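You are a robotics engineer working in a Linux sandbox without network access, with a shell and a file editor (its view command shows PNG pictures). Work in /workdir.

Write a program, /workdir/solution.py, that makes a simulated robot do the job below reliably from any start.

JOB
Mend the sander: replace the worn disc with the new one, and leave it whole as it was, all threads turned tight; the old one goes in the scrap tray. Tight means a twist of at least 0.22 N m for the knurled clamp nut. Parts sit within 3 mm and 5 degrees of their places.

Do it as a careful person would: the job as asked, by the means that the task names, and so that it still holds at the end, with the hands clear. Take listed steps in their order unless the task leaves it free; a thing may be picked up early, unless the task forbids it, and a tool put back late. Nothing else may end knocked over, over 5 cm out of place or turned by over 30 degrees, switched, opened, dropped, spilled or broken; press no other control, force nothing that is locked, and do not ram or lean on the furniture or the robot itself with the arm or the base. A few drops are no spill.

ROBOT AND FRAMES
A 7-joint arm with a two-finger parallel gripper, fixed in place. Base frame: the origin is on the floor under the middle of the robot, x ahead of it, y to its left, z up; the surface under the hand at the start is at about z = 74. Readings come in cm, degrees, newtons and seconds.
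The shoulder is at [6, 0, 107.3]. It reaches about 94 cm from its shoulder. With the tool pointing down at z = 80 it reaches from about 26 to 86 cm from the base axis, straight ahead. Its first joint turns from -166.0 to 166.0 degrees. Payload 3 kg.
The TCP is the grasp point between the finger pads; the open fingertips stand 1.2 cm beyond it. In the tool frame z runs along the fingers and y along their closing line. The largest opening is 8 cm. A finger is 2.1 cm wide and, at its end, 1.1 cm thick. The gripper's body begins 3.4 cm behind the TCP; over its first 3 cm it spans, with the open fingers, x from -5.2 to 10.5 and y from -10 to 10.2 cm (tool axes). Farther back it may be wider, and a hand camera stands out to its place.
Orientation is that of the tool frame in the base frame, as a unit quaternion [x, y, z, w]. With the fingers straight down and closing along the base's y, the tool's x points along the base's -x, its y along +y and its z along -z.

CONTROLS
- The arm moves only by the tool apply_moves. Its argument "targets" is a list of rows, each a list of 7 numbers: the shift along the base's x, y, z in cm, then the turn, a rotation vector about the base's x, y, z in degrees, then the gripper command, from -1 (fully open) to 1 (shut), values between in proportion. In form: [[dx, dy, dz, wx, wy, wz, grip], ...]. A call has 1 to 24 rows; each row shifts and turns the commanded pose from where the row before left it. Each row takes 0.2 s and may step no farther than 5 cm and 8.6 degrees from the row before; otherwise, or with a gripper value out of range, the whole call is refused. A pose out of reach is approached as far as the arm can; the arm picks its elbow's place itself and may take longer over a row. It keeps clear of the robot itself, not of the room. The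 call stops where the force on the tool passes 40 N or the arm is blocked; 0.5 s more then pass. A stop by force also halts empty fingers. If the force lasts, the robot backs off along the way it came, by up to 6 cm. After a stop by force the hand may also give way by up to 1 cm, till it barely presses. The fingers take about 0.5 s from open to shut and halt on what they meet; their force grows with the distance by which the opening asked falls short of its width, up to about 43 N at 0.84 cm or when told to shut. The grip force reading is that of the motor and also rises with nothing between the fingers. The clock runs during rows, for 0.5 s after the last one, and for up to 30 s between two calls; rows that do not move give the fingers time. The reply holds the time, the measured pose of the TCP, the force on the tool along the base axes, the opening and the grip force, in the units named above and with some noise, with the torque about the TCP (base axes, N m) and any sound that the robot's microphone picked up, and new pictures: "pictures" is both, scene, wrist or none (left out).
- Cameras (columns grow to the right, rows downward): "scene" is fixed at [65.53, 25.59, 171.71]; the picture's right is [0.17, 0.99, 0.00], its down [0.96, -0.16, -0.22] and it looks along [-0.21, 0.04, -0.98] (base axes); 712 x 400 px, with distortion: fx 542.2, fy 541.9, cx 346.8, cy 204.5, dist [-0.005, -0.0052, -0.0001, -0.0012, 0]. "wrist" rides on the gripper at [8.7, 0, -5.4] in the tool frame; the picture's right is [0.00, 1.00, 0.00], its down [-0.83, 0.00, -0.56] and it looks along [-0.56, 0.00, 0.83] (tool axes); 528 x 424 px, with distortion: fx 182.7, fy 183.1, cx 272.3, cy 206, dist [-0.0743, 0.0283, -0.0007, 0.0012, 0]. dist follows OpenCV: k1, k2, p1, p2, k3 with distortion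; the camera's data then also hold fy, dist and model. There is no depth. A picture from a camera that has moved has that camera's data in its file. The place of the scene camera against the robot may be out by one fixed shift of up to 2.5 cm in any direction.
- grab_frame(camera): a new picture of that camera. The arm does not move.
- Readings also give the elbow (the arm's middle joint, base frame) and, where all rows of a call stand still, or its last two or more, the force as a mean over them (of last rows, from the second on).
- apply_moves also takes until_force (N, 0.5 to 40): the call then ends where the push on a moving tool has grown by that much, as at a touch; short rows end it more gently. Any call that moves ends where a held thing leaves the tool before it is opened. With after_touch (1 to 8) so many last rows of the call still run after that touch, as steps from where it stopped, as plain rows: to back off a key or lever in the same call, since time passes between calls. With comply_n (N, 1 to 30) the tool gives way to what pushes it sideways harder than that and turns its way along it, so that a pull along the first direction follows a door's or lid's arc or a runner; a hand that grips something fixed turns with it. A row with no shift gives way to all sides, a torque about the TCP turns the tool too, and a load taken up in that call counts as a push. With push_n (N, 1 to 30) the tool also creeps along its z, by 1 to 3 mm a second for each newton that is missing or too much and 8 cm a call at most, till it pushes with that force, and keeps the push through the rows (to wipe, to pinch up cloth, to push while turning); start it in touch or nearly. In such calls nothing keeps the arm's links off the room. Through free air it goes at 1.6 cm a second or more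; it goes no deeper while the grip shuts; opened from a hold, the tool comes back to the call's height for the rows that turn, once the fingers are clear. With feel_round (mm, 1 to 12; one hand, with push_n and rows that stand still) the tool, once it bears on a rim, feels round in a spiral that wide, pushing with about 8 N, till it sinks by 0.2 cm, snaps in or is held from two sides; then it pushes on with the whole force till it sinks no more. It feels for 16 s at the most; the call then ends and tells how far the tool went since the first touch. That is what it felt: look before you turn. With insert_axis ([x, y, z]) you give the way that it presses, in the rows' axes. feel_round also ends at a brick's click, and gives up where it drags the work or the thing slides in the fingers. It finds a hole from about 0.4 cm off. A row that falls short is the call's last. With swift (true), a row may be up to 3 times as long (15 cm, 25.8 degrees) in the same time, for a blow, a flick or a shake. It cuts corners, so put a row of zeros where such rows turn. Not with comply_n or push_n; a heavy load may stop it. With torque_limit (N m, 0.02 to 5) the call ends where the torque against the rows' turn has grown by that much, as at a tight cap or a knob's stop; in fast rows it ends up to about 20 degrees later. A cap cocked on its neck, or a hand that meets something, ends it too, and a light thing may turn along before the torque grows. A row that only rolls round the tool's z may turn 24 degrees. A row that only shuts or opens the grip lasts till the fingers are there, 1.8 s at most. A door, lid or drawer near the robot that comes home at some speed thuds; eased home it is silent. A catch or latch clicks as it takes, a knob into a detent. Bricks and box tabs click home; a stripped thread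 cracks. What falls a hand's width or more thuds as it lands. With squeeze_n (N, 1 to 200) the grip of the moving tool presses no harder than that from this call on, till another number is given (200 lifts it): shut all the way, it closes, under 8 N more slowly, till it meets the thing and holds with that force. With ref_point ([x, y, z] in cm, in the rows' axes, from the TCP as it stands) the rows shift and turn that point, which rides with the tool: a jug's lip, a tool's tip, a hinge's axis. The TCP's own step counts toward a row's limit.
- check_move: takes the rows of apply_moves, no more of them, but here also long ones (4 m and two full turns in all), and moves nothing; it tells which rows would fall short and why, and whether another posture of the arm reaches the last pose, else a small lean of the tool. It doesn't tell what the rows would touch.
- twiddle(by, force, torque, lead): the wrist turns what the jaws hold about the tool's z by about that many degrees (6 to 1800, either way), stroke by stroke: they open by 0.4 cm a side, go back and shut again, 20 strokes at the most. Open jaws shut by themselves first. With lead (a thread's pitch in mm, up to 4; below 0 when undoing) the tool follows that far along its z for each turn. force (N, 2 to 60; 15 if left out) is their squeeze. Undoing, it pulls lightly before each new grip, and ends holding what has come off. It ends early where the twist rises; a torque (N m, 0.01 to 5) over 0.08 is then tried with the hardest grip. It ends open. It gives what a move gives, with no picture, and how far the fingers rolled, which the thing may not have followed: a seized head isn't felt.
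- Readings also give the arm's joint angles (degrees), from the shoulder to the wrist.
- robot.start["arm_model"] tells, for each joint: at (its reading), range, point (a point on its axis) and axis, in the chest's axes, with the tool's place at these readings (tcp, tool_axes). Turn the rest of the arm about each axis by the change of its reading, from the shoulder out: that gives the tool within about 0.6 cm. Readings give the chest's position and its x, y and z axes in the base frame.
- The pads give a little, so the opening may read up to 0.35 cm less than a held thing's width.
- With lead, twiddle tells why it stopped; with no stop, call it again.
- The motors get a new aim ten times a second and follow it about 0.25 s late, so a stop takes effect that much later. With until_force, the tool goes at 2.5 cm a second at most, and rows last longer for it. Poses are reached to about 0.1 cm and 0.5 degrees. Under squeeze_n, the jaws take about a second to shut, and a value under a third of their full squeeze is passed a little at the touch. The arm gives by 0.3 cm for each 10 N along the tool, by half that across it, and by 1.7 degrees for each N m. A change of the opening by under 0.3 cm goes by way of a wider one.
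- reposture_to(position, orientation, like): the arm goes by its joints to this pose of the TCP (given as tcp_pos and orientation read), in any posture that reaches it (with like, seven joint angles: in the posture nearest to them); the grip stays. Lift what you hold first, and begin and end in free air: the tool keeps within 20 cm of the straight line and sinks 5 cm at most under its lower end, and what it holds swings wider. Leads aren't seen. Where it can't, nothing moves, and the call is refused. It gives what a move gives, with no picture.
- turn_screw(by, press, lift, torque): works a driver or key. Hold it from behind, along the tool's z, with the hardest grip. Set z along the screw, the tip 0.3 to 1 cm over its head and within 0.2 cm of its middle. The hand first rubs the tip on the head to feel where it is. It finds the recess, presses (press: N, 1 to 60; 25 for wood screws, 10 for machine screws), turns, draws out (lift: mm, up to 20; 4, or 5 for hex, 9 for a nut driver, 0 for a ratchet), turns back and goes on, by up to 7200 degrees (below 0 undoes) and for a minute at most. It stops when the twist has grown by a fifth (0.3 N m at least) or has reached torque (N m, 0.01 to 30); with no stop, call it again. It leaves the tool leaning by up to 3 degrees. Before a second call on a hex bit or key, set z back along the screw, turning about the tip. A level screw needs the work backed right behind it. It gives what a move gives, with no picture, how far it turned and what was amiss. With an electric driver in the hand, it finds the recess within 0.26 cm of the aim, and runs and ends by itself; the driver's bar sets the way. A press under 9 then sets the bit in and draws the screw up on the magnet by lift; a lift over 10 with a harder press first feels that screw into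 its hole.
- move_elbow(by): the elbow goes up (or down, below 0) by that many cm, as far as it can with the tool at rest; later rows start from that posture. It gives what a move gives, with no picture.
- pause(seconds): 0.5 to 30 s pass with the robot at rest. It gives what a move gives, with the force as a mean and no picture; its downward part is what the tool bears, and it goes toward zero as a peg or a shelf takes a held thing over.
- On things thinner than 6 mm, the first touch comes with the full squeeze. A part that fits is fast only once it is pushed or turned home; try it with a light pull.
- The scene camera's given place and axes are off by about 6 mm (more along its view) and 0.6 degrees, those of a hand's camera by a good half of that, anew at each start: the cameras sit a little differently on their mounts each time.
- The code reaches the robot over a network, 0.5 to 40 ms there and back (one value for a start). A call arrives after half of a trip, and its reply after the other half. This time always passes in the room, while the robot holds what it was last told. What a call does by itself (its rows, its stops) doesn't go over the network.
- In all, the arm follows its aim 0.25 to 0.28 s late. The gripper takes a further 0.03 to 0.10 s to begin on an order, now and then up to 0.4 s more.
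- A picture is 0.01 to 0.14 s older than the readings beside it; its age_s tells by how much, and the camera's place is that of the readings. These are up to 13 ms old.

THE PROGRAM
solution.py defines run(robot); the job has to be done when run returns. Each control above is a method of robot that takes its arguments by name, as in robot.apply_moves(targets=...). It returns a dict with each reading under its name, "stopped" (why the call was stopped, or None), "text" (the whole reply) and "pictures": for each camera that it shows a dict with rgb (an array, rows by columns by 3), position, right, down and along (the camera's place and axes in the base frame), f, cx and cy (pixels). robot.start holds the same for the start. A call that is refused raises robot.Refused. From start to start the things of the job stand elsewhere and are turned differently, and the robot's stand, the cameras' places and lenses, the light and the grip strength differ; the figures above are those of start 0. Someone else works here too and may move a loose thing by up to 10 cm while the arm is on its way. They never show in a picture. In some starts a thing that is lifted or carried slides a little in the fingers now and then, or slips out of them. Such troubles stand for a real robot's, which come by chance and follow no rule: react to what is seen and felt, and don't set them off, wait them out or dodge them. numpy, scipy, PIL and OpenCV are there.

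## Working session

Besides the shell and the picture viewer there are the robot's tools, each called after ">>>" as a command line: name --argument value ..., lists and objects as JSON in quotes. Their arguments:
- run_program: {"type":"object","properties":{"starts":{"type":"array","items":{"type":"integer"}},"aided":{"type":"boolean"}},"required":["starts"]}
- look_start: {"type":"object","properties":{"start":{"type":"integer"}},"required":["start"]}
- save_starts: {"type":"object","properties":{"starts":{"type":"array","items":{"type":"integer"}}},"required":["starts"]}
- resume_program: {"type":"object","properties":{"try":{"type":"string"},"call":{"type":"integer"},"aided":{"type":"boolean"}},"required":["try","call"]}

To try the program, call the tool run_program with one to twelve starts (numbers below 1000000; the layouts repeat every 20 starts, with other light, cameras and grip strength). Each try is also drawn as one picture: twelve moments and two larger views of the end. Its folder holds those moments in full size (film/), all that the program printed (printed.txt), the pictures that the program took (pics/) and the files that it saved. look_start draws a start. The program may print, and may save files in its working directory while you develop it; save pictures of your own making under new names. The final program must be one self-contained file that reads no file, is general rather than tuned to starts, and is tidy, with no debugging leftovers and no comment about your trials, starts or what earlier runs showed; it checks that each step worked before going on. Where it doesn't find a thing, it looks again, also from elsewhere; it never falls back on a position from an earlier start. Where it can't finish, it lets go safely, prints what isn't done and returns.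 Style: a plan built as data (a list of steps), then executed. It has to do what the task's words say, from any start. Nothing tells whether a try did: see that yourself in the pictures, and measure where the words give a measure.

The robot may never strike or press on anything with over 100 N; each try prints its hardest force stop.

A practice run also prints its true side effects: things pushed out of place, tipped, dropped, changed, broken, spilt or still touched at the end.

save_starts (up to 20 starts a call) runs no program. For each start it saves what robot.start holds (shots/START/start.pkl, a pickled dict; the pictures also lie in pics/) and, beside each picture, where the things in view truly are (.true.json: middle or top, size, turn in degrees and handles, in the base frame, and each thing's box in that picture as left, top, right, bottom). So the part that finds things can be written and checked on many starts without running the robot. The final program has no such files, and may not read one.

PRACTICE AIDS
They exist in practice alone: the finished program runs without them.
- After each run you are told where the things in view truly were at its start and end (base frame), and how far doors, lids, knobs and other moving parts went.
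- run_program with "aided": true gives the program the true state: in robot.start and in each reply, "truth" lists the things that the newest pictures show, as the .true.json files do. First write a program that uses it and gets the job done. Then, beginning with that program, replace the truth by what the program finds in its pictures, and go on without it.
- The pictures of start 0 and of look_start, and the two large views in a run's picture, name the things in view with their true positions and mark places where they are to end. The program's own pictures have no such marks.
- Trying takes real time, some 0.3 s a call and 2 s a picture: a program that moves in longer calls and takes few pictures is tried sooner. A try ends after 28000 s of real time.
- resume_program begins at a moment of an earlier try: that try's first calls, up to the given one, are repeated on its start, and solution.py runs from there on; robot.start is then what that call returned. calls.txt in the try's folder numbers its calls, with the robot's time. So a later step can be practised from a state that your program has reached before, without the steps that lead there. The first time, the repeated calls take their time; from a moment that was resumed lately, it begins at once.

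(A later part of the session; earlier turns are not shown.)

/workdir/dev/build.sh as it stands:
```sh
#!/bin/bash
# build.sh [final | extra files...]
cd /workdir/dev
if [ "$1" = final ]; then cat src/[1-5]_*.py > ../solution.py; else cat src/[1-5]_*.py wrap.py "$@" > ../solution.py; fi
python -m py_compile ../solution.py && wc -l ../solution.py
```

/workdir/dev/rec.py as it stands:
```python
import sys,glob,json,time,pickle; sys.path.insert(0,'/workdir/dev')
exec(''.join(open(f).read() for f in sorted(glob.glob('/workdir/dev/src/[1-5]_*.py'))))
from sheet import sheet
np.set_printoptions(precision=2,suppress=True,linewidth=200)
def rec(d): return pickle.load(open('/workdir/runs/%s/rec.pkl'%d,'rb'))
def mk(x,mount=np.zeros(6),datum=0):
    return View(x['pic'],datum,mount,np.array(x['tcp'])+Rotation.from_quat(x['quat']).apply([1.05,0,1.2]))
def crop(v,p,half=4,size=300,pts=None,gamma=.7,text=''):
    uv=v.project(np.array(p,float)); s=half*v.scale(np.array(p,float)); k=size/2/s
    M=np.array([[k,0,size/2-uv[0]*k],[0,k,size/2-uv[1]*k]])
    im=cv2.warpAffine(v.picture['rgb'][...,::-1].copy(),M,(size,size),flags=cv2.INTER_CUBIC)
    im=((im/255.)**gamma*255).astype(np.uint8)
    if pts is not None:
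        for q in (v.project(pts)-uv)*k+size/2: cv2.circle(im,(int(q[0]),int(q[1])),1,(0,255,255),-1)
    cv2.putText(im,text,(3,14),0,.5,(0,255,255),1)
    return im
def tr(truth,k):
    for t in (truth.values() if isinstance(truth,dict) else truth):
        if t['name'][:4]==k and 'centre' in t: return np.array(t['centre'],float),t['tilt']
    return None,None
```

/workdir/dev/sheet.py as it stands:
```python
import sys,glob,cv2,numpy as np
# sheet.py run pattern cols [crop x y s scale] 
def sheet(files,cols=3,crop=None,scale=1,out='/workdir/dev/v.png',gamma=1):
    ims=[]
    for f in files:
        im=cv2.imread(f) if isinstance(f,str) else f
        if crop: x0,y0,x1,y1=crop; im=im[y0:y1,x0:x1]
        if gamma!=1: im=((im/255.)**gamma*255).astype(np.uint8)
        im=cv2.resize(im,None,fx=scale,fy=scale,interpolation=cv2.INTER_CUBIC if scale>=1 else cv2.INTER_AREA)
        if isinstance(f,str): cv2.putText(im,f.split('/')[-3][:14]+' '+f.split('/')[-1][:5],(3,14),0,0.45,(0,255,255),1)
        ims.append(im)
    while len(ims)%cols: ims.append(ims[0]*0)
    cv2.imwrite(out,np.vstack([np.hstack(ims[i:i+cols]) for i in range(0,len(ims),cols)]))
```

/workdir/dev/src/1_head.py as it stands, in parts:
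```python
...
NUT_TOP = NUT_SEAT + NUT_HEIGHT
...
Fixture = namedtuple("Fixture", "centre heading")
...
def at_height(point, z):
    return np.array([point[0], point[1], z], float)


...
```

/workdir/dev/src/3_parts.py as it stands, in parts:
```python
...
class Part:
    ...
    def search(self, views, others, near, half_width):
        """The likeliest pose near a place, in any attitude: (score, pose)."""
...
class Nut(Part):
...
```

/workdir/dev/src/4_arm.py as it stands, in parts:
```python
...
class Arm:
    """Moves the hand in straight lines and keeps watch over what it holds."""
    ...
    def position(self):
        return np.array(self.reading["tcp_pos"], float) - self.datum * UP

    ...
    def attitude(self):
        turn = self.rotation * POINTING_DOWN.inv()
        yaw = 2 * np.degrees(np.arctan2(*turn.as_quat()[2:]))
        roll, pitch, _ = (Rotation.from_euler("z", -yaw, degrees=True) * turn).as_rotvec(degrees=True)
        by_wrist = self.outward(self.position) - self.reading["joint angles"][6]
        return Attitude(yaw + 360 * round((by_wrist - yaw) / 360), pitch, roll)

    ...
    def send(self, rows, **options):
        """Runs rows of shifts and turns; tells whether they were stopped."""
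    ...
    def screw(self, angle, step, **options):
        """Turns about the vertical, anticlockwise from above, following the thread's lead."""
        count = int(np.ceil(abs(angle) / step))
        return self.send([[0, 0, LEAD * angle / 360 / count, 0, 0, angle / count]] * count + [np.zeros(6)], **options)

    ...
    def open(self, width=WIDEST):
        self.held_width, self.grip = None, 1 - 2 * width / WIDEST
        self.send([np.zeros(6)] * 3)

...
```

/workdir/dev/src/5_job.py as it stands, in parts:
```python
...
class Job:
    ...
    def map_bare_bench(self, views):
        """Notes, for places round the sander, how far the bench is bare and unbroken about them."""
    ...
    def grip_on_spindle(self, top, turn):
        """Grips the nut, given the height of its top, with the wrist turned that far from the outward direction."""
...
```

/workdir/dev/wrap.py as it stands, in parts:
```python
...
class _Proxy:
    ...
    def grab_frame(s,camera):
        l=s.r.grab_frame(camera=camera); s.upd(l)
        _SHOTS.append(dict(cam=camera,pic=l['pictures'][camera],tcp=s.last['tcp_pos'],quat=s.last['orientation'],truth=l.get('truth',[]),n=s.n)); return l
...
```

```bash
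cd /workdir && for s in 36 37 38 39 41 42 43 44 45 46 47; do echo "== $s: $(grep take_load runs/023_start$s/log.txt | head -1 | grep -o 'f [0-9]*')  $(sed -n '/== tighten/,$p' runs/023_start$s/log.txt | grep -E 'twist|make_safe|==' | sed -E 's/twist //; s/ t [0-9]+ ->/:/; s/==.*#/#/' | tr '\n' ' ')"; done; cut -c1-230 runs/023_start40/log.txt | sed -n '/== fit the/,$p' | head -120
```

```text
== 36: f 42  #230 #230: -0.00 #245: 0.07 #261: 0.16 #266: 0.22 #271: 0.23 #276: 0.36 #281 
== 37: f 40  #241 #241: 0.00 #267: 0.21 #272: 0.20 #277: 0.24 #282: 0.31 #287: 0.29 #292: 0.29 #297: 0.27 #302: 0.22 #308: 0.17 #313: 0.16 #331: 0.24 #336: 0.36 #341 
== 38: f 37  #238 #238: -0.01 #259: 0.25 #264: 0.26 #269: 0.30 #274: 0.29 #279: 0.29 #284: 0.23 #289: 0.24 #294: 0.24 #299: 0.14 #305: 0.09 #322: 0.27 #327: 0.35 #332 
== 39: f 38  #257 #257: 0.00 #288: 0.18 #293: 0.22 #299: 0.31 #304: 0.32 #309: 0.26 #315: 0.18 #335: 0.16 #340: 0.37 #345 
== 41: f 31  #248 #248: 0.01 #277: 0.17 #283: 0.23 #288: 0.26 #293: 0.22 #298: 0.16 #303: 0.22 #323: 0.17 #328: 0.22 #333: 0.25 #339: 0.28 #345: 0.15 #350: 0.16 #355: 0.19 #373: 0.35 #378 
== 42: f 30  #240 #240: -0.01 #273: 0.17 #278: 0.21 #283: 0.23 #288: 0.30 #293: 0.23 #298: 0.20 #303: 0.25 #308: 0.17 #329: 0.26 #334: 0.27 #339: 0.25 #348: 0.11 #365: 0.26 #370: 0.26 #375: 0.26 #380: 0.18 #385: 0.20 #390: 0.25 #410: 0.14 make_safe #414 t 678 #417: 0.00 #437: 0.33 #442: 0.29 #447: 0.28 #452: 0.23 #457: 0.20 #463: 0.24 #482: 0.25 #487: 0.33 #492: 0.34 #497 
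== 43: f 31  #262 #262: 0.01 #290: 0.23 #295: 0.23 #300: 0.26 #305: 0.25 #310: 0.21 #315: 0.20 #336: 0.22 #341: 0.25 #346: 0.32 #351: 0.34 #356: 0.31 #363: 0.17 #383: 0.26 #388: 0.24 #393: 0.19 #398: 0.26 #403: 0.23 #423: 0.31 #428: 0.28 #433: 0.30 #438: 0.19 #444: 0.17 #449: 0.20 #455: 0.15 make_safe #460 t 769 #463: 0.02 #473: 0.26 #478: 0.32 #483: 0.28 #489: 0.21 #494: 0.18 #513: 0.20 #518: 0.35 #523 
== 44: f 35  #223 #223: -0.00 #245: 0.20 #250: 0.27 #255: 0.24 #260: 0.28 #265: 0.26 #270: 0.27 #276: 0.20 #282: 0.15 #287: 0.13 #304: 0.19 #309: 0.26 #314: 0.28 #319: 0.31 #324: 0.30 #330: 0.21 #335: 0.25 #354: 0.32 #359: 0.33 #364 
== 45: f 40  #221 #221: 0.00 #236: 0.29 #241: 0.35 #246 
== 46: f 33  #277 #277: 0.01 #302: 0.22 #309: 0.25 #314: 0.25 #319: 0.31 #324: 0.24 #329: 0.23 #350: 0.22 #355: 0.17 #360: 0.24 #365: 0.29 #370: 0.19 #391: 0.14 #396: 0.27 #401: 0.29 #406: 0.26 #411: 0.17 #416: 0.23 #421: 0.15 #426: 0.08 #446: 0.26 #451: 0.31 #456: 0.22 #463: 0.22 make_safe #469 t 746 #472: -0.01 #484: 0.26 #489: 0.27 #494: 0.33 #499 
== 47: f 38  #256 #256: -0.00 #280: 0.15 #287: 0.23 #292: 0.23 #297: 0.24 #302: 0.26 #307: 0.28 #312: 0.19 #318: 0.16 #323: 0.15 #341: 0.05 #346: 0.27 #351: 0.38 #356 
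== fit the new disc #129
pick_up new disc #129 t 268
  best_grasp new disc #129 t 268 -> ([48.78 47.31 76.75],(-37.11,0.00,0),7.00,4.40,0.00)
  confirm . . #132 t 279 -> Pose([48.69 47.3  74.  ] tilt 0 az 0) centre [48.69 47.3  75.4 ] 
  confirm . . #134 t 281 -> Pose([48.62 47.3  74.  ] tilt 0 az 0) centre [48.62 47.3  75.4 ] 
  take_load new disc Pose([48.7  47.25 74.  ] tilt 0 az 0) #139 t 288 w 4.19 f 41 
carry_to [55.88 36.06  0.  ] (-36.98,0.00,0.00) #139 t 288 !! it slipped out of the fingers
  #140 t 290.4 [48.73, 47.28, 79.27] w 0.0 F [0.0, -0.4, 1.4] T -0.03 stopped in row 9: the held thing left the tool; th []
make_safe #140 t 290
pick_up new disc #143 t 296
  locate new disc #143 t 296
    search . . [48.73 47.28 79.25] 18 #151 t 306 -> (0.93,Pose([48.69 47.27 73.81] tilt 0 az -148)) centre [48.69 47.27 75.21] 
  best_grasp new disc #151 t 306 -> ([48.69 47.27 76.75],(-37.07,0.00,0),7.00,4.40,0.00)
  confirm . . #154 t 318 -> Pose([48.73 47.28 74.  ] tilt 0 az 0) centre [48.73 47.28 75.4 ] 
  confirm . . #156 t 320 -> Pose([48.71 47.29 74.  ] tilt 0 az 0) centre [48.71 47.29 75.4 ] 
  take_load new disc Pose([48.74 47.23 74.  ] tilt 0 az 0) #160 t 326 w 4.16 f 41 
carry_to [55.88 36.06  0.  ] (-37.45,0.00,0.00) #160 t 326 !! it slipped out of the fingers
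  #162 t 330.6 [48.53, 47.25, 91.84] w 0.01 F [0.4, 0.3, 0.3] T 0.01 stopped in row 6: the held thing left the tool; th []
make_safe #162 t 331
pick_up new disc #165 t 334
  locate new disc #165 t 334
    search . . [48.53 47.25 91.82] 18 #173 t 345 -> (0.95,Pose([49.78 48.48 74.1 ] tilt 3 az 15)) centre [49.87 48.5  75.5 ] 
    search . . [49.82 48.49 74.68] 18 #181 t 359 -> (0.93,Pose([49.71 48.47 73.84] tilt 0 az 49)) centre [49.72 48.48 75.24] 
  best_grasp new disc #181 t 359 -> ([49.71 48.47 76.75],(-37.03,0.00,0),7.00,4.40,0.00)
  confirm . . #183 t 364 -> Pose([49.73 48.46 74.  ] tilt 0 az 0) centre [49.73 48.46 75.4 ] 
  confirm . . #185 t 366 -> Pose([49.64 48.47 74.  ] tilt 0 az 0) centre [49.64 48.47 75.4 ] 
  take_load new disc Pose([49.72 48.4  74.  ] tilt 0 az 0) #191 t 374 w 4.17 f 40 
carry_to [55.88 36.06  0.  ] (-36.72,0.00,0.00) #191 t 374 !! it slipped out of the fingers
  #193 t 378.2 [49.7, 48.29, 92.07] w 0.0 F [0.1, -0.3, 0.6] T 0.03 stopped in row 6: the held thing left the tool; th []
make_safe #193 t 378
pick_up new disc #196 t 382
  locate new disc #196 t 382
    search . . [49.7  48.29 92.05] 18 #204 t 392 -> (0.95,Pose([49.42 47.71 74.03] tilt 3 az 14)) centre [49.48 47.73 75.43] 
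    search . . [49.44 47.72 74.6 ] 18 #212 t 406 -> (0.92,Pose([49.35 47.72 73.84] tilt 0 az 90)) centre [49.35 47.73 75.24] 
  best_grasp new disc #212 t 406 -> ([49.35 47.72 76.75],(-37.24,0.00,0),7.00,4.40,0.00)
  confirm . . #214 t 411 -> Pose([49.34 47.74 74.  ] tilt 0 az 0) centre [49.34 47.74 75.4 ] 
  confirm . . #216 t 413 -> Pose([49.24 47.74 74.  ] tilt 0 az 0) centre [49.24 47.74 75.4 ] 
  take_load new disc Pose([49.37 47.65 74.  ] tilt 0 az 0) #221 t 420 w 4.19 f 41 
carry_to [55.88 36.06  0.  ] (-37.20,0.00,0.00) #221 t 420
#228 t 436.0 [55.83, 36.06, 86.48] w 4.2 F [-0.1, 0.0, 0.5] T -0.04 stopped in row 6: the force on the tool changed by []
#229 t 441.8 [55.9, 36.12, 86.47] w 4.2 F [-0.4, -1.0, 0.0] T -0.05 stopped in row 6: it sank and bears again, or is h []
confirm . . #233 t 446 -> Pose([55.9  36.23 83.4 ] tilt 0 az 0) centre [55.9  36.23 84.8 ] 
== screw the clamp nut on #233
pick_up clamp nut #233 t 446
  best_grasp clamp nut #233 t 446 -> ([36.   38.18 75.6 ],(96.86,0.00,0),5.60,3.30,45.00)
  confirm . . #235 t 453 -> Pose([36.   38.23 74.  ] tilt 0 az 0) centre [36.   38.23 74.9 ] 
  confirm . . #237 t 454 -> Pose([36.1  38.18 74.  ] tilt 0 az 0) centre [36.1  38.18 74.9 ] 
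  take_load clamp nut Pose([36.05 38.24 74.  ] tilt 0 az 0) #243 t 463 w 3.24 f 41 
start_thread #243 t 463 !! it slipped out of the fingers
  carry_to [55.88 36.06  0.  ] (170.88,0.00,0.00) #243 t 463 !! it slipped out of the fingers
    #245 t 466.9 [35.93, 38.17, 90.68] w 0.0 F [0.6, 0.1, 0.1] T 0.02 stopped in row 6: the held thing left the tool; th []
make_safe #245 t 467
  #246 t 468.2 [35.93, 38.17, 90.69] w 3.01 F [-0.1, -0.3, 0.2] T 0.0  ['heard: thud, thud']
pick_up clamp nut #248 t 471 !! the arm fell short of its aim
  locate clamp nut #248 t 471 !! the arm fell short of its aim
    search . . [35.93 38.17 90.66] 18 #256 t 485 -> (0.50,Pose([51.44 36.2  76.58] tilt 130 az -172)) centre [50.75 36.1  76.  ] 
    search . . [50.75 36.1  76.  ] 18 #264 t 507 -> (0.43,Pose([58.57 27.31 76.63] tilt 58 az -49)) centre [59.07 26.74 77.1 ] 
    search . . [55.88 36.06 88.  ] 18 #272 t 529 -> (0.39,Pose([57.67 25.87 76.64] tilt 56 az -39)) centre [58.25 25.4  77.15] 
    search . . [38.41 31.7  74.  ] 18 #280 t 552 -> (0.46,Pose([47.04 36.86 73.97] tilt 6 az -26)) centre [47.12 36.82 74.86] 
    search . . [47.12 36.82 74.86] 18 #288 t 574 -> (0.41,Pose([55.92 39.73 80.1 ] tilt 101 az 83)) centre [56.03 40.61 79.93] 
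    search . . [43.38 49.01 74.  ] 18 #296 t 596 -> (0.40,Pose([56.61 40.63 76.02] tilt 90 az 76)) centre [56.84 41.5  76.01] 
    search . . [50.92 18.75 74.  ] 18 #304 t 619 -> (0.51,Pose([69.57 20.77 77.56] tilt 140 az 0)) centre [70.15 20.77 76.87] 
    search . . [70.15 20.77 76.87] 18 #312 t 642 -> (0.45,Pose([63.99 37.93 75.41] tilt 78 az -135)) centre [63.37 37.31 75.6 ] 
    search . . [60.84 53.36 74.  ] 18 #320 t 666 -> (0.41,Pose([65.52 36.29 77.94] tilt 50 az -46)) centre [65.99 35.8  78.52] 
    search . . [68.38 23.11 74.  ] 18 #328 t 689 -> (0.44,Pose([63.31 38.62 75.41] tilt 78 az -136)) centre [62.68 38.02 75.6 ] 
    search . . [62.68 38.02 75.6 ] 18 #336 t 710 -> (0.38,Pose([65.04 32.49 75.72] tilt 51 az -42)) centre [65.55 32.03 76.29] 
    search . . [73.35 40.41 74.  ] 18 #344 t 732 -> (0.43,Pose([60.12 37.26 76.14] tilt 121 az 20)) centre [60.85 37.52 75.68] 
    search . . [60.85 37.52 75.68] 18 #352 t 754 -> (0.36,Pose([57.3  31.69 80.58] tilt 95 az -102)) centre [57.12 30.81 80.5 ] 
    search . . [19.01 26.86 74.  ] 18 #360 t 778 -> (0.47,Pose([ 6.57  8.87 74.45] tilt 22 az -115)) centre [ 6.43  8.57 75.28] 
make_safe #362 t 790
pick_up clamp nut #363 t 791 !! the arm fell short of its aim
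  locate clamp nut #363 t 791 !! the arm fell short of its aim
    search . . [35.93 38.17 90.66] 18 #371 t 803 -> (0.51,Pose([47.24 36.86 73.96] tilt 6 az 156)) centre [47.16 36.9  74.85] 
    search . . [47.16 36.9  74.85] 18 #379 t 826 -> (0.37,Pose([62.96 35.08 80.29] tilt 53 az -46)) centre [63.46 34.56 80.83] 
    search . . [55.88 36.06 88.  ] 18 #387 t 849 -> (0.37,Pose([56.96 26.08 77.48] tilt 57 az -35)) centre [57.57 25.64 77.97] 
    search . . [38.41 31.7  74.  ] 18 #395 t 871 -> (0.41,Pose([47.17 36.92 73.91] tilt 4 az -88)) centre [47.18 36.86 74.81] 
    search . . [43.38 49.01 74.  ] 18 #403 t 894 -> (0.42,Pose([46.94 34.51 86.21] tilt 46 az -136)) centre [46.47 34.06 86.83] 
    search . . [50.92 18.75 74.  ] 18 #411 t 917 -> (0.51,Pose([69.48 20.78 77.31] tilt 133 az 4)) centre [70.13 20.83 76.69] 
    search . . [70.13 20.83 76.69] 18 #419 t 940 -> (0.45,Pose([64.01 37.87 75.46] tilt 78 az -135)) centre [63.39 37.25 75.65] 
    search . . [60.84 53.36 74.  ] 18 #427 t 963 -> (0.44,Pose([59.41 41.7  76.75] tilt 109 az 43)) centre [60.03 42.27 76.46] 
    search . . [60.03 42.27 76.46] 18 #435 t 985 -> (0.44,Pose([63.88 33.15 78.48] tilt 60 az -50)) centre [64.38 32.55 78.93] 
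    search . . [68.38 23.11 74.  ] 18 #443 t 1010 -> (0.45,Pose([63.22 38.7  75.41] tilt 77 az -136)) centre [62.59 38.09 75.61] 
    search . . [62.59 38.09 75.61] 18 #451 t 1032 -> (0.37,Pose([64.94 32.59 75.87] tilt 49 az -42)) centre [65.44 32.13 76.46] 
    search . . [73.35 40.41 74.  ] 18 #459 t 1056 -> (0.49,Pose([70.3  22.15 80.86] tilt 50 az 23)) centre [70.93 22.43 81.44] 
    search . . [70.93 22.43 81.44] 18 #467 t 1079 -> (0.49,Pose([62.5  39.62 75.54] tilt 79 az -136)) centre [61.86 39.02 75.71] 
    search . . [19.01 26.86 74.  ] 18 #475 t 1104 -> (0.45,Pose([ 5.32  9.63 74.92] tilt 42 az -40)) centre [ 5.78  9.24 75.59] 
make_safe #477 t 1118
pick_up clamp nut #478 t 1119 !! the arm fell short of its aim
  locate clamp nut #478 t 1119 !! the arm fell short of its aim
    search . . [35.93 38.17 90.66] 18 #486 t 1131 -> (0.52,Pose([51.73 36.26 76.23] tilt 131 az -173)) centre [51.06 36.17 75.63] 
    search . . [51.06 36.17 75.63] 18 #494 t 1154 -> (0.47,Pose([61.78 31.14 85.88] tilt 122 az 136)) centre [61.23 31.67 85.4 ] 
    search . . [55.88 36.06 88.  ] 18 #502 t 1179 -> (0.42,Pose([68.7  31.31 76.51] tilt 113 az 126)) centre [68.21 31.98 76.16] 
    search . . [38.41 31.7  74.  ] 18 #510 t 1202 -> (0.40,Pose([47.17 36.82 73.88] tilt 3 az -53)) centre [47.19 36.79 74.78] 
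    search . . [43.38 49.01 74.  ] 18 #518 t 1225 -> (0.39,Pose([53.1  42.08 76.78] tilt 112 az 136)) centre [52.5  42.66 76.44] 
    search . . [50.92 18.75 74.  ] 18 #526 t 1249 -> (0.49,Pose([69.88 20.87 77.3 ] tilt 139 az 5)) centre [70.47 20.92 76.62] 
    search . . [70.47 20.92 76.62] 18 #534 t 1272 -> (0.46,Pose([63.98 37.91 75.44] tilt 78 az -135)) centre [63.36 37.28 75.63] 
    search . . [60.84 53.36 74.  ] 18 #542 t 1295 -> (0.45,Pose([59.03 42.08 76.85] tilt 110 az 44)) centre [59.65 42.66 76.55] 
    search . . [59.65 42.66 76.55] 18 #550 t 1317 -> (0.42,Pose([65.86 34.12 77.14] tilt 60 az -52)) centre [66.34 33.51 77.59] 
    search . . [68.38 23.11 74.  ] 18 #558 t 1340 -> (0.45,Pose([63.3  38.58 75.41] tilt 77 az -136)) centre [62.67 37.97 75.61] 
    search . . [62.67 37.97 75.61] 18 #566 t 1362 -> (0.42,Pose([67.12 29.75 75.98] tilt 105 az 134)) centre [66.52 30.38 75.75] 
    search . . [73.35 40.41 74.  ] 18 #574 t 1384 -> (0.44,Pose([58.71 28.55 78.23] tilt 67 az -21)) centre [59.49 28.25 78.57] 
    search . . [59.49 28.25 78.57] 18 #582 t 1406 -> (0.46,Pose([69.7  20.94 77.59] tilt 148 az -31)) centre [70.1  20.69 76.83] 
    search . . [19.01 26.86 74.  ] 18 #591 t 1431 -> (0.48,Pose([ 6.03 12.19 77.57] tilt 69 az -82)) centre [ 6.15 11.36 77.89] 
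make_safe #593 t 1444
pick_up clamp nut #594 t 1446 !! the arm fell short of its aim
  locate clamp nut #594 t 1446 !! the arm fell short of its aim
    search . . [35.93 38.17 90.66] 18 #602 t 1457 -> (0.50,Pose([47.18 36.9  73.82] tilt 1 az -108)) centre [47.17 36.89 74.72] 
    search . . [47.17 36.89 74.72] 18 #610 t 1480 -> (0.38,Pose([63.17 35.32 79.99] tilt 53 az -47)) centre [63.66 34.79 80.53] 
    search . . [55.88 36.06 88.  ] 18 #618 t 1502 -> (0.41,Pose([69.01 31.26 76.03] tilt 113 az 126)) centre [68.53 31.93 75.67] 
    search . . [38.41 31.7  74.  ] 18 #626 t 1524 -> (0.39,Pose([47.11 36.77 73.89] tilt 3 az -36)) centre [47.15 36.75 74.79] 
    search . . [43.38 49.01 74.  ] 18 #634 t 1546 -> (0.40,Pose([51.64 43.3  76.24] tilt 62 az -40)) centre [52.25 42.79 76.66] 
    search . . [50.92 18.75 74.  ] 18 #642 t 1570 -> (0.53,Pose([69.66 20.91 77.32] tilt 137 az 2)) centre [70.27 20.93 76.67] 
    search . . [70.27 20.93 76.67] 18 #650 t 1592 -> (0.47,Pose([63.94 37.94 75.46] tilt 79 az -136)) centre [63.31 37.32 75.64] 
    search . . [60.84 53.36 74.  ] 18 #658 t 1615 -> (0.41,Pose([65.48 35.62 77.43] tilt 50 az -47)) centre [65.95 35.11 78.  ] 
    search . . [68.38 23.11 74.  ] 18 #666 t 1640 -> (0.46,Pose([63.28 38.62 75.41] tilt 77 az -136)) centre [62.65 38.02 75.61] 
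    search . . [62.65 38.02 75.61] 18 #674 t 1664 -> (0.43,Pose([66.56 29.19 75.98] tilt 104 az 136)) centre [65.94 29.81 75.77] 
    search . . [73.35 40.41 74.  ] 18 #682 t 1686 -> (0.48,Pose([70.35 22.21 80.26] tilt 39 az 19)) centre [70.89 22.39 80.96] 
    search . . [70.89 22.39 80.96] 18 #690 t 1709 -> (0.46,Pose([63.9  38.06 75.66] tilt 78 az -136)) centre [63.26 37.45 75.84] 
    search . . [19.01 26.86 74.  ] 18 #698 t 1734 -> (0.50,Pose([ 5.38  8.46 77.23] tilt 109 az 99)) centre [ 5.25  9.3  76.93] 
make_safe #706 t 1759
```

View /workdir/runs/023_start40/film.png

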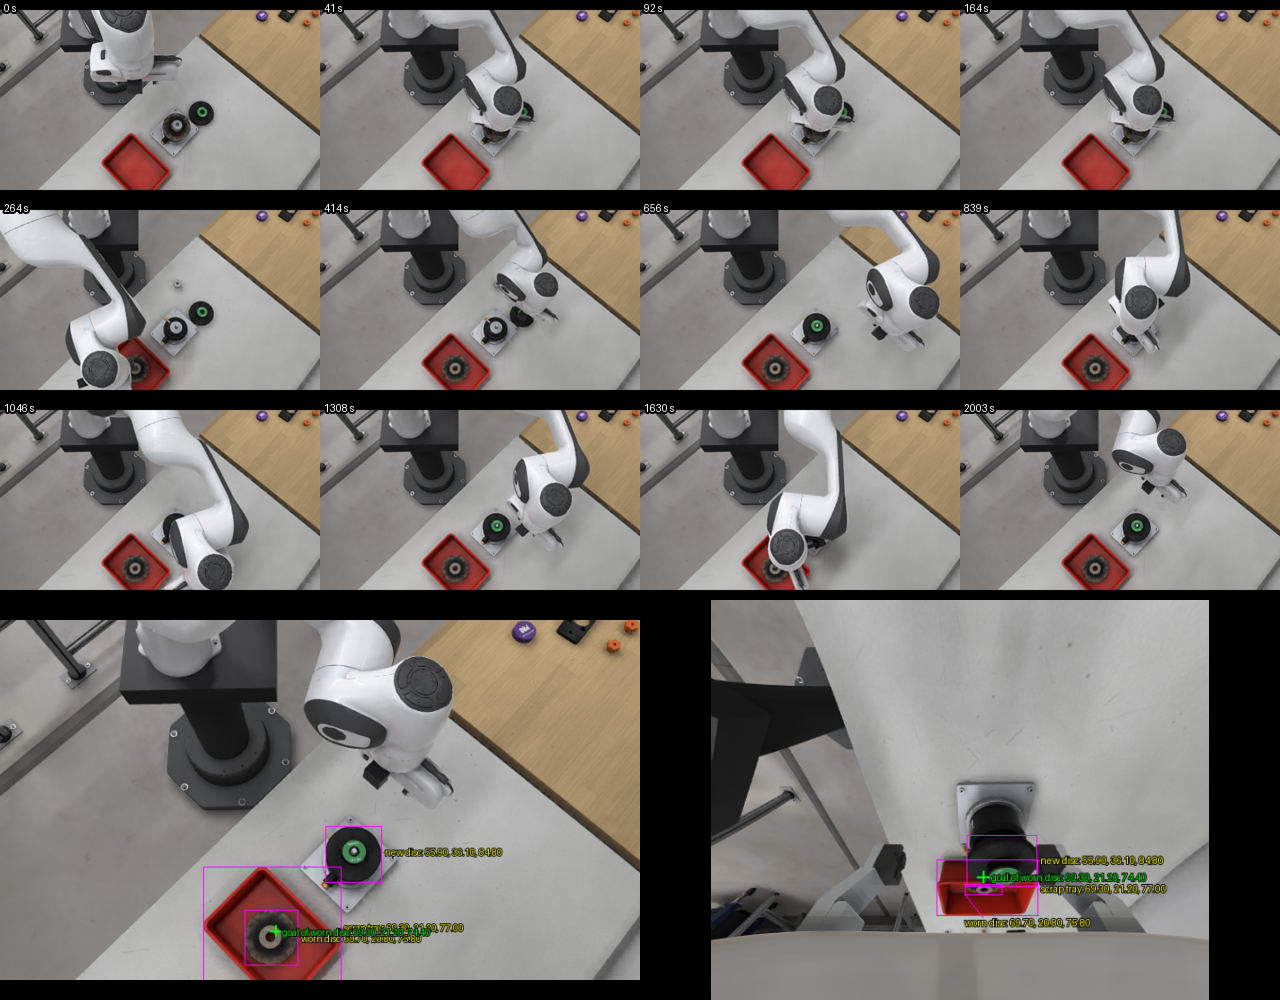

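```bash
cd /workdir && ls shots/0/pics; python - <<'E'
import json,glob
for f in glob.glob('/workdir/shots/0/pics/*scene*.true.json'): print(open(f).read()[:1500])
E
```

```text
000_scene.json
000_scene.png
000_scene.true.json
000_wrist.json
000_wrist.png
000_wrist.true.json
{"time_s": 0.0, "things": [{"name": "new disc", "centre": [48.7, 47.2, 75.4], "size": [10.0, 10.0, 2.8], "yaw": -78.0, "tilt": 0, "foot_top_z": [74.0, 76.8], "box": [424, 185, 481, 240]}, {"name": "knurled clamp nut", "centre": [55.9, 36.1, 87.1], "size": [3.4, 3.4, 1.8], "yaw": -45.0, "tilt": 0, "foot_top_z": [86.2, 88.0], "box": [397, 242, 419, 265]}, {"name": "worn disc", "centre": [55.9, 36.1, 84.8], "size": [10.0, 10.0, 2.8], "yaw": -45.0, "tilt": 0, "foot_top_z": [83.4, 86.2], "box": [374, 225, 437, 287]}, {"name": "scrap tray", "top": [69.3, 21.2, 74.4], "size": [13.8, 18.8], "yaw": -45.0}]}
```

```bash
cd /workdir && cat > dev/x4.py <<'E'
def run(robot):
    px=_Proxy(robot); arm=Arm(px); job=Job.__new__(Job); job.arm=arm; job.nut=Nut()
    c=arm.position.copy(); job.sander=Fixture(at_height(c,0),0)
    def tr():
        l=robot.grab_frame(camera='wrist')
        return [t.get('yaw') for t in l.get('truth',[]) if t['name'][:4]=='knur']
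    print('start',arm.position,tr())
    job.grip_on_spindle(NUT_TOP,135)
    print('gripped',arm.reading['ft_torque'],arm.reading['grasp_force'],arm.reading['grip_width'],tr())
    for sign,n in ((-1,42),(1,28)):
      for i in range(n):
        arm.screw(sign*1.5,1.5); T=[arm.reading['ft_torque'][2]]; Y=[arm.attitude.yaw]
        if sign*T[0]<-0.12:
          for k in range(3): arm.send([np.zeros(6)]); T.append(arm.reading['ft_torque'][2]); Y.append(arm.attitude.yaw)
        print(i,np.round(Y,1),T,arm.reading['grip_width'],tr() if sign*T[0]<-0.12 or i%5==0 else '')
    arm.open(5.6)
E
dev/build.sh x4.py; rm -rf __pycache__
```

```text
1248 ../solution.py
```

>>> resume_program --try "023_start42" --call 240 --aided true

```text
start 42: the program ran to its end; ended at 712 s after 275 calls; force stops 0; side effects: none; picture: runs/024_start42/film.png
truly, at the start (base frame, cm): new disc middle [34.0, 50.3, 75.4], turned -169.0 degrees; knurled clamp nut middle [48.8, 43.1, 87.1], turned -45.0 degrees; worn disc middle [48.8, 43.1, 84.8], turned -45.0 degrees; scrap tray top [62.2, 28.3, 74.4], turned -45.0 degrees
truly, at the end (base frame, cm): new disc middle [48.8, 43.2, 84.8], turned -169.0 degrees; knurled clamp nut middle [48.8, 43.1, 87.1], turned 173.0 degrees; worn disc middle [62.5, 28.0, 75.8], turned -91.0 degrees; scrap tray top [62.2, 28.3, 74.4], turned -45.0 degrees; scrap tray middle [62.2, 28.3, 77.0], turned -45.0 degrees
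142.1 141.7 141.6 141.5] [0.37, 0.3, 0.23, 0.23] 3.26 [157.0]
26 [140.8 140.5 140.4 140.4] [0.5, 0.25, 0.35, 0.17] 3.26 [157.0]
27 [139.  138.8 138.8 138.7] [0.41, 0.36, 0.3, 0.3] 3.24 [157.0]
28 [137.4 137.2 137.1 137.1] [0.38, 0.29, 0.22, 0.18] 3.28 [156.0]
29 [136.  135.7 135.6 135.5] [0.4, 0.38, 0.21, 0.25] 3.29 [156.0]
30 [134.6 134.5 134.4 134.2] [0.41, 0.24, 0.19, 0.28] 3.32 [156.0]
31 [132.9 132.7 132.6 132.6] [0.28, 0.28, 0.16, 0.21] 3.33 [156.0]
32 [131.5 131.3 131.2 131.1] [0.31, 0.23, 0.25, 0.14] 3.34 [155.0]
33 [129.7 129.4 129.3 129.3] [0.26, 0.15, 0.17, 0.17] 3.34 [155.0]
34 [128.3 128.  128.  128. ] [0.23, 0.09, 0.1, 0.15] 3.34 [155.0]
35 [126.9 126.7 126.6 126.6] [0.31, 0.13, 0.08, 0.02] 3.34 [155.0]
36 [125.2 125.  124.9 124.9] [0.27, 0.09, 0.1, 0.07] 3.34 [155.0]
37 [123.7] [0.11] 3.34 
38 [122.2] [0.12] 3.34 
39 [120.8 120.5 120.3 120.3] [0.17, 0.11, 0.01, -0.03] 3.34 [155.0]
40 [118.9 118.7 118.6 118.6] [0.13, 0.07, -0.01, -0.13] 3.33 [155.0]
41 [117.6] [0.06] 3.32 
0 [118.  118.2 118.2 118.2] [-0.27, -0.27, -0.14, -0.07] 3.32 [155.0]
1 [119.7 120.  120.1 120.3] [-0.34, -0.16, -0.08, -0.1] 3.33 [156.0]
2 [121.1 121.4 121.5 121.5] [-0.22, -0.11, -0.07, -0.08] 3.33 [156.0]
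3 [122.5 122.7 122.8 122.9] [-0.21, -0.24, -0.09, -0.08] 3.35 [156.0]
4 [124.2 124.5 124.6 124.6] [-0.26, -0.15, -0.08, -0.05] 3.35 [157.0]
5 [125.7 126.  126.1 126.1] [-0.25, -0.06, -0.06, -0.08] 3.35 [157.0]
6 [127.3 127.5 127.5 127.5] [-0.14, -0.07, -0.09, -0.07] 3.35 [157.0]
7 [128.8 129.  129.  129.1] [-0.18, -0.07, 0.03, 0.03] 3.35 [157.0]
8 [130.5] [-0.12] 3.35 
9 [131.9 132.2 132.4 132.4] [-0.13, 0.0, 0.02, 0.01] 3.33 [157.0]
10 [133.8 133.9 134.1 134.1] [-0.13, -0.03, 0.1, 0.08] 3.32 [157.0]
11 [135.] [0.0] 3.3 
12 [136.5] [-0.03] 3.3 
13 [138.1] [-0.01] 3.28 
14 [139.8] [0.06] 3.29 
15 [141.1] [-0.03] 3.25 [157.0]
16 [142.2 142.4 142.4 142.6] [-0.15, -0.13, -0.02, 0.01] 3.25 [158.0]
17 [143.9 144.  144.1 144.1] [-0.2, -0.22, -0.17, -0.19] 3.25 [158.0]
18 [145.  145.2 145.3 145.3] [-0.31, -0.2, -0.12, -0.21] 3.25 [159.0]
19 [146.6 146.8 146.9 147. ] [-0.38, -0.29, -0.21, -0.07] 3.25 [160.0]
20 [148.  148.1 148.2 148.2] [-0.2, -0.11, -0.12, -0.21] 3.25 [162.0]
21 [149.7 150.  150.  150.1] [-0.18, -0.15, -0.1, -0.12] 3.25 [164.0]
22 [151.3 151.4 151.5 151.5] [-0.27, -0.24, -0.21, -0.07] 3.25 [165.0]
23 [152.9] [-0.1] 3.25 
24 [154.6] [0.0] 3.25 
25 [156.1 156.2 156.2 156.2] [-0.17, -0.09, -0.13, -0.05] 3.25 [170.0]
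26 [157.5] [0.0] 3.25 
27 [159.] [-0.06] 3.25
```

```bash
cd /workdir && head -32 runs/024_start42/printed.txt
```

```text
start [48.75 43.14 90.69] [170.0]
gripped [0.05, 0.01, -0.02] 29.9 3.28 [170.0]
0 [179.  179.  178.9 178.9] [0.27, 0.18, 0.16, 0.1] 3.28 [168.0]
1 [177.8 177.7 177.7 177.7] [0.21, 0.16, 0.11, 0.06] 3.28 [166.0]
2 [176.1 176.  175.9 175.9] [0.18, 0.16, 0.24, 0.07] 3.28 [165.0]
3 [174.8 174.7 174.7 174.7] [0.18, 0.18, 0.23, 0.14] 3.28 [163.0]
4 [173.2 173.1 173.1 173. ] [0.36, 0.17, 0.31, 0.17] 3.28 [162.0]
5 [172.  171.9 171.7 171.7] [0.4, 0.28, 0.13, 0.24] 3.28 [161.0]
6 [170.5 170.1 170.  170. ] [0.36, 0.22, 0.16, 0.26] 3.3 [159.0]
7 [169.3 168.9 168.7 168.6] [0.39, 0.42, 0.28, 0.13] 3.29 [159.0]
8 [167.3 167.1 167.  166.9] [0.31, 0.21, 0.19, 0.17] 3.29 [159.0]
9 [165.9 165.6 165.6 165.6] [0.26, 0.35, 0.1, 0.17] 3.32 [158.0]
10 [164.5 164.3 164.3 164.3] [0.33, 0.17, 0.2, 0.12] 3.32 [158.0]
11 [162.9 162.8 162.6 162.5] [0.27, 0.34, 0.17, 0.05] 3.33 [158.0]
12 [161.5 161.4 161.1 161. ] [0.24, 0.12, 0.21, 0.06] 3.3 [158.0]
13 [159.9 159.6 159.5 159.4] [0.28, 0.19, 0.09, 0.03] 3.3 [158.0]
14 [158.3 158.1 158.  158. ] [0.26, 0.17, 0.08, 0.05] 3.3 [158.0]
15 [156.7 156.5 156.5 156.3] [0.15, 0.05, 0.06, 0.11] 3.3 [158.0]
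16 [155.] [0.08] 3.3 
17 [153.7] [0.07] 3.3 
18 [152.1 151.9 151.8 151.8] [0.18, 0.0, 0.06, -0.09] 3.34 [157.0]
19 [150.3] [0.08] 3.33 
20 [148.8] [0.01] 3.3 [157.0]
21 [147.] [-0.02] 3.31 
22 [145.9] [0.0] 3.27 
23 [144.3] [0.04] 3.26 
24 [143.2] [0.11] 3.26 
25 [142.1 141.7 141.6 141.5] [0.37, 0.3, 0.23, 0.23] 3.26 [157.0]
26 [140.8 140.5 140.4 140.4] [0.5, 0.25, 0.35, 0.17] 3.26 [157.0]
27 [139.  138.8 138.8 138.7] [0.41, 0.36, 0.3, 0.3] 3.24 [157.0]
28 [137.4 137.2 137.1 137.1] [0.38, 0.29, 0.22, 0.18] 3.28 [156.0]
29 [136.  135.7 135.6 135.5] [0.4, 0.38, 0.21, 0.25] 3.29 [156.0]
```

```bash
cd /workdir && grep -h -B3 -A12 'left the tool' runs/023_start39/log.txt runs/023_start47/log.txt | cut -c1-190; echo; grep -B3 -A16 -m1 'squarely' runs/023_start46/log.txt | cut -c1-190; echo; grep -h 'left the tool' runs/0*/log.txt | cut -c1-120
```

```text
  confirm . . #129 t 274 -> Pose([32.78 48.85 74.  ] tilt 0 az 0) centre [32.78 48.85 75.4 ] 
  take_load new disc Pose([32.93 48.97 74.  ] tilt 0 az 0) #137 t 284 w 4.28 f 38 
carry_to [48.79 43.14  0.  ] (66.01,0.00,0.00) #137 t 284 !! it slipped out of the fingers
  #139 t 288.6 [32.94, 49.08, 91.84] w 0.01 F [-0.6, -0.3, -0.3] T 0.02 stopped in row 6: the held thing left the tool; th []
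make_safe #139 t 289
pick_up new disc #142 t 292
  locate new disc #142 t 292
    search . . [32.94 49.08 91.86] 18 #150 t 305 -> (0.94,Pose([33.3  49.15 73.99] tilt 2 az 40)) centre [33.34 49.18 75.38] 
    search . . [33.32 49.16 74.56] 18 #158 t 319 -> (0.93,Pose([33.26 49.1  73.83] tilt 0 az -175)) centre [33.25 49.1  75.23] 
  best_grasp new disc #158 t 319 -> ([33.25 49.1  76.75],(15.97,0.00,0),7.00,4.40,0.00)
  confirm . . #160 t 325 -> Pose([33.23 49.06 74.  ] tilt 0 az 0) centre [33.23 49.06 75.4 ] 
  confirm . . #162 t 326 -> Pose([33.19 48.98 74.  ] tilt 0 az 0) centre [33.19 48.98 75.4 ] 
  take_load new disc Pose([33.31 49.04 74.  ] tilt 0 az 0) #169 t 336 w 4.33 f 37 
carry_to [48.79 43.14  0.  ] (16.21,0.00,0.00) #169 t 336
#176 t 352.6 [48.81, 43.13, 86.07] w 4.33 F [0.8, -0.7, -0.1] T -0.04 stopped in row 8: the force on the tool changed by []
confirm . . #180 t 357 -> Pose([48.68 43.06 83.4 ] tilt 0 az 0) centre [48.68 43.06 84.8 ] 
--
  take_load clamp nut Pose([28.67 45.03 74.  ] tilt 0 az 0) #165 t 330 w 3.29 f 38 
start_thread #165 t 330 !! it slipped out of the fingers
  carry_to [48.8  43.12  0.  ] (180.21,0.00,0.00) #165 t 330 !! it slipped out of the fingers
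    #166 t 333.4 [28.72, 45.04, 78.55] w 0.02 F [0.7, -0.2, -0.1] T 0.02 stopped in row 9: the held thing left the tool; th []
make_safe #166 t 333
pick_up clamp nut #169 t 339
  locate clamp nut #169 t 339
    search . . [28.72 45.04 78.55] 18 #177 t 353 -> (0.76,Pose([27.95 46.54 74.12] tilt 11 az 43)) centre [28.08 46.66 75.  ] 
  best_grasp clamp nut #177 t 353 -> ([28.08 46.66 75.6 ],(109.67,0.00,0),5.60,3.30,45.00)
  confirm . . #179 t 371 -> Pose([28.23 46.86 74.  ] tilt 0 az 0) centre [28.23 46.86 74.9 ] 
  confirm . . #181 t 373 -> Pose([28.24 46.82 74.  ] tilt 0 az 0) centre [28.24 46.82 74.9 ] 
  take_load clamp nut Pose([28.24 46.86 74.  ] tilt 0 az 0) #185 t 379 w 3.28 f 38 
start_thread #185 t 379
  carry_to [48.8  43.12  0.  ] (180.21,0.00,0.00) #185 t 379
  #191 t 391.5 [48.92, 43.11, 88.65] w 3.25 F [-0.2, 2.1, -3.3] T -0.04 stopped in row 17: the force on the tool changed b []
  #193 t 396.3 [48.67, 43.11, 88.58] w 3.25 F [-3.9, -1.1, -0.2] T 0.02 stopped in row 3: the force on the tool changed by []

locate worn disc #132 t 268
  search . . [69.58 21.36 74.98] 18 #140 t 282 -> (0.74,Pose([69.65 21.44 74.21] tilt 2 az 91)) centre [69.65 21.49 75.61] 
== fit the new disc #140
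pick_up new disc #140 t 282 !! the fingers did not close on it squarely
  best_grasp new disc #140 t 282 -> ([47.76 48.06 76.75],(-25.99,0.00,0),7.00,4.40,0.00)
  confirm . . #143 t 293 -> Pose([47.74 48.   74.  ] tilt 0 az 0) centre [47.74 48.   75.4 ] 
  confirm . . #145 t 295 -> Pose([47.76 48.03 74.  ] tilt 0 az 0) centre [47.76 48.03 75.4 ] 
make_safe #149 t 301
pick_up new disc #152 t 307
  locate new disc #152 t 307
    search . . [47.82 47.99 74.58] 18 #160 t 318 -> (0.92,Pose([52.92 53.14 73.88] tilt 1 az 54)) centre [52.93 53.16 75.28] 
    search . . [52.92 53.15 74.46] 18 #168 t 331 -> (0.92,Pose([52.97 53.13 73.82] tilt 0 az 176)) centre [52.96 53.13 75.22] 
  best_grasp new disc #168 t 331 -> ([52.97 53.13 76.75],(103.52,0.00,0),7.00,4.40,0.00)
  confirm . . #170 t 339 -> Pose([52.88 53.04 74.  ] tilt 0 az 0) centre [52.88 53.04 75.4 ] 
  confirm . . #172 t 341 -> Pose([52.88 52.99 74.  ] tilt 0 az 0) centre [52.88 52.99 75.4 ] 
  take_load new disc Pose([52.9  53.13 74.  ] tilt 0 az 0) #177 t 348 w 4.25 f 33 
carry_to [55.86 36.06  0.  ] (103.24,0.00,0.00) #177 t 348
#187 t 367.3 [55.82, 36.06, 86.2] w 4.25 F [2.2, -2.1, 0.7] T 0.01 stopped in row 8: the force on the tool changed by []
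confirm . . #191 t 372 -> Pose([55.83 35.91 83.4 ] tilt 0 az 0) centre [55.83 35.91 84.8 ] 
== screw the clamp nut on #191

  #174 t 339.9 [38.25, 70.35, 78.73] w 0.03 F [-0.5, -0.5, 0.1] T 0.02 stopped in row 7: the held thing left the tool; t
    #215 t 411.7 [34.21, 52.85, 89.99] w 0.03 F [0.2, -1.0, 0.4] T 0.01 stopped in row 7: the held thing left the tool; 
    #94 t 203.8 [48.88, 43.23, 90.68] w 0.0 F [-0.2, 0.6, 0.1] T -0.05 stopped in row 5: the held thing left the tool; t
  #139 t 288.6 [32.94, 49.08, 91.84] w 0.01 F [-0.6, -0.3, -0.3] T 0.02 stopped in row 6: the held thing left the tool; 
  #140 t 290.4 [48.73, 47.28, 79.27] w 0.0 F [0.0, -0.4, 1.4] T -0.03 stopped in row 9: the held thing left the tool; th
  #162 t 330.6 [48.53, 47.25, 91.84] w 0.01 F [0.4, 0.3, 0.3] T 0.01 stopped in row 6: the held thing left the tool; th 
  #193 t 378.2 [49.7, 48.29, 92.07] w 0.0 F [0.1, -0.3, 0.6] T 0.03 stopped in row 6: the held thing left the tool; th [
    #245 t 466.9 [35.93, 38.17, 90.68] w 0.0 F [0.6, 0.1, 0.1] T 0.02 stopped in row 6: the held thing left the tool; th
    #166 t 333.4 [28.72, 45.04, 78.55] w 0.02 F [0.7, -0.2, -0.1] T 0.02 stopped in row 9: the held thing left the tool;
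```

```bash
cd /workdir && cat > dev/t3.py <<'E'
exec(open('/workdir/dev/rec.py').read())
import re
ims=[]
for d in ['020_start35']+['023_start%d'%i for i in range(36,47)]:
    r=rec(d); L=open('/workdir/runs/%s/log.txt'%d).read()
    c=np.array([float(v) for v in re.search(r'sander Fixture\(centre=array\(\[(.*?)\]',L).group(1).split(',')])
    h=float(re.search(r'heading=np.float64\((.*?)\)',L).group(1))
    sh=[x for x in r['shots'] if x['cam']=='wrist']
    views=[mk(x) for x in sh[:5]]
    j=Job.__new__(Job); j.sander=Fixture(c,h); j.map_bare_bench(views)
    room=np.array([b[1] for b in j.bare_bench]).reshape(41,41)
    im=cv2.applyColorMap((np.clip(room/15,0,1)*255).astype(np.uint8),cv2.COLORMAP_VIRIDIS)
    im=cv2.resize(im,(246,246),interpolation=cv2.INTER_NEAREST)
    s=np.array([float(v) for v in re.search(r'free_spot.*?\(\[(.*?)\]',L).group(1).split()])
    cv2.circle(im,tuple(int(v) for v in ((s-c)[:2]+41)*3),4,(0,0,255),-1)
    ims.append(im[::-1])
cv2.imwrite('/workdir/dev/v.png',np.vstack([np.hstack(ims[:6]),np.hstack(ims[6:12])]))
E
python dev/t3.py; grep -h search runs/01[678]*/log.txt | grep -E 'TRUE \[[0-9., ]+7[45]\.[0-9]\]' | sed -E 's/.*-> \(([0-9.]+),Pose.* tilt ([0-9]+) az.*centre (\[.*\]) TRUE/\1 tilt \2 \3/' | head -50
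```

```text
0.79 tilt 8 [38.29 40.55 75.  ] [38.5, 40.7, 74.9] tilt 0
0.63 tilt 8 [54.53 35.11 75.  ] [54.5, 35.0, 74.9] tilt 0
0.81 tilt 5 [49.49 41.12 74.98] [49.6, 41.0, 74.9] tilt 0
0.57 tilt 96 [35.93 36.07 75.78] [35.9, 36.0, 75.7] tilt 90
0.80 tilt 7 [60.76 48.79 74.96] [60.9, 48.8, 74.9] tilt 0
0.80 tilt 2 [63.72 56.56 74.92] [63.9, 56.6, 74.9] tilt 0
0.78 tilt 7 [63.88 56.5  74.92] [63.9, 56.6, 74.9] tilt 0
0.73 tilt 57 [37.58 42.26 75.72] [37.6, 42.2, 75.4] tilt 52
0.67 tilt 47 [37.62 42.25 75.62] [37.6, 42.2, 75.4] tilt 52
0.81 tilt 3 [64.66 44.84 74.95] [64.8, 44.9, 74.9] tilt 0
0.79 tilt 3 [36.65 35.65 74.96] [36.7, 35.6, 74.9] tilt 0
0.81 tilt 1 [33.25 51.21 74.83] [33.2, 51.2, 74.9] tilt 0
0.79 tilt 4 [28.41 31.75 74.99] [28.3, 31.6, 74.9] tilt 0
0.79 tilt 9 [28.51 31.55 74.97] [28.3, 31.6, 74.9] tilt 0
0.83 tilt 176 [52.56 51.07 74.98] [52.6, 51.1, 74.9] tilt 180
0.84 tilt 171 [52.69 51.15 74.94] [52.6, 51.1, 74.9] tilt 180
0.80 tilt 5 [52.31 56.72 74.87] [52.3, 56.8, 74.9] tilt 0
0.78 tilt 1 [20.6  54.18 74.8 ] [20.6, 54.2, 74.9] tilt 0
0.80 tilt 9 [20.91 54.19 74.95] [20.6, 54.2, 74.9] tilt 0
0.80 tilt 13 [25.78 36.6  75.06] [26.0, 36.5, 74.9] tilt 0
0.80 tilt 2 [58.85 49.56 75.01] [59.0, 49.6, 74.9] tilt 0
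0.81 tilt 5 [40.32 40.5  75.02] [40.4, 40.6, 74.9] tilt 0
0.79 tilt 173 [35.35 30.27 74.98] [35.5, 30.2, 74.9] tilt 180
0.85 tilt 179 [35.34 30.18 75.12] [35.5, 30.2, 74.9] tilt 180
0.79 tilt 7 [32.81 38.25 74.96] [32.9, 38.3, 74.9] tilt 0
0.59 tilt 177 [43.58 48.4  74.99] [43.7, 48.3, 74.9] tilt 180
0.84 tilt 177 [43.57 48.36 75.11] [43.7, 48.3, 74.9] tilt 180
0.82 tilt 178 [45.79 49.   75.13] [45.8, 48.7, 74.9] tilt 180
0.85 tilt 177 [34.62 33.05 75.07] [34.8, 33.0, 74.9] tilt 180
0.80 tilt 6 [34.   38.42 74.98] [34.0, 38.5, 74.9] tilt 0
```

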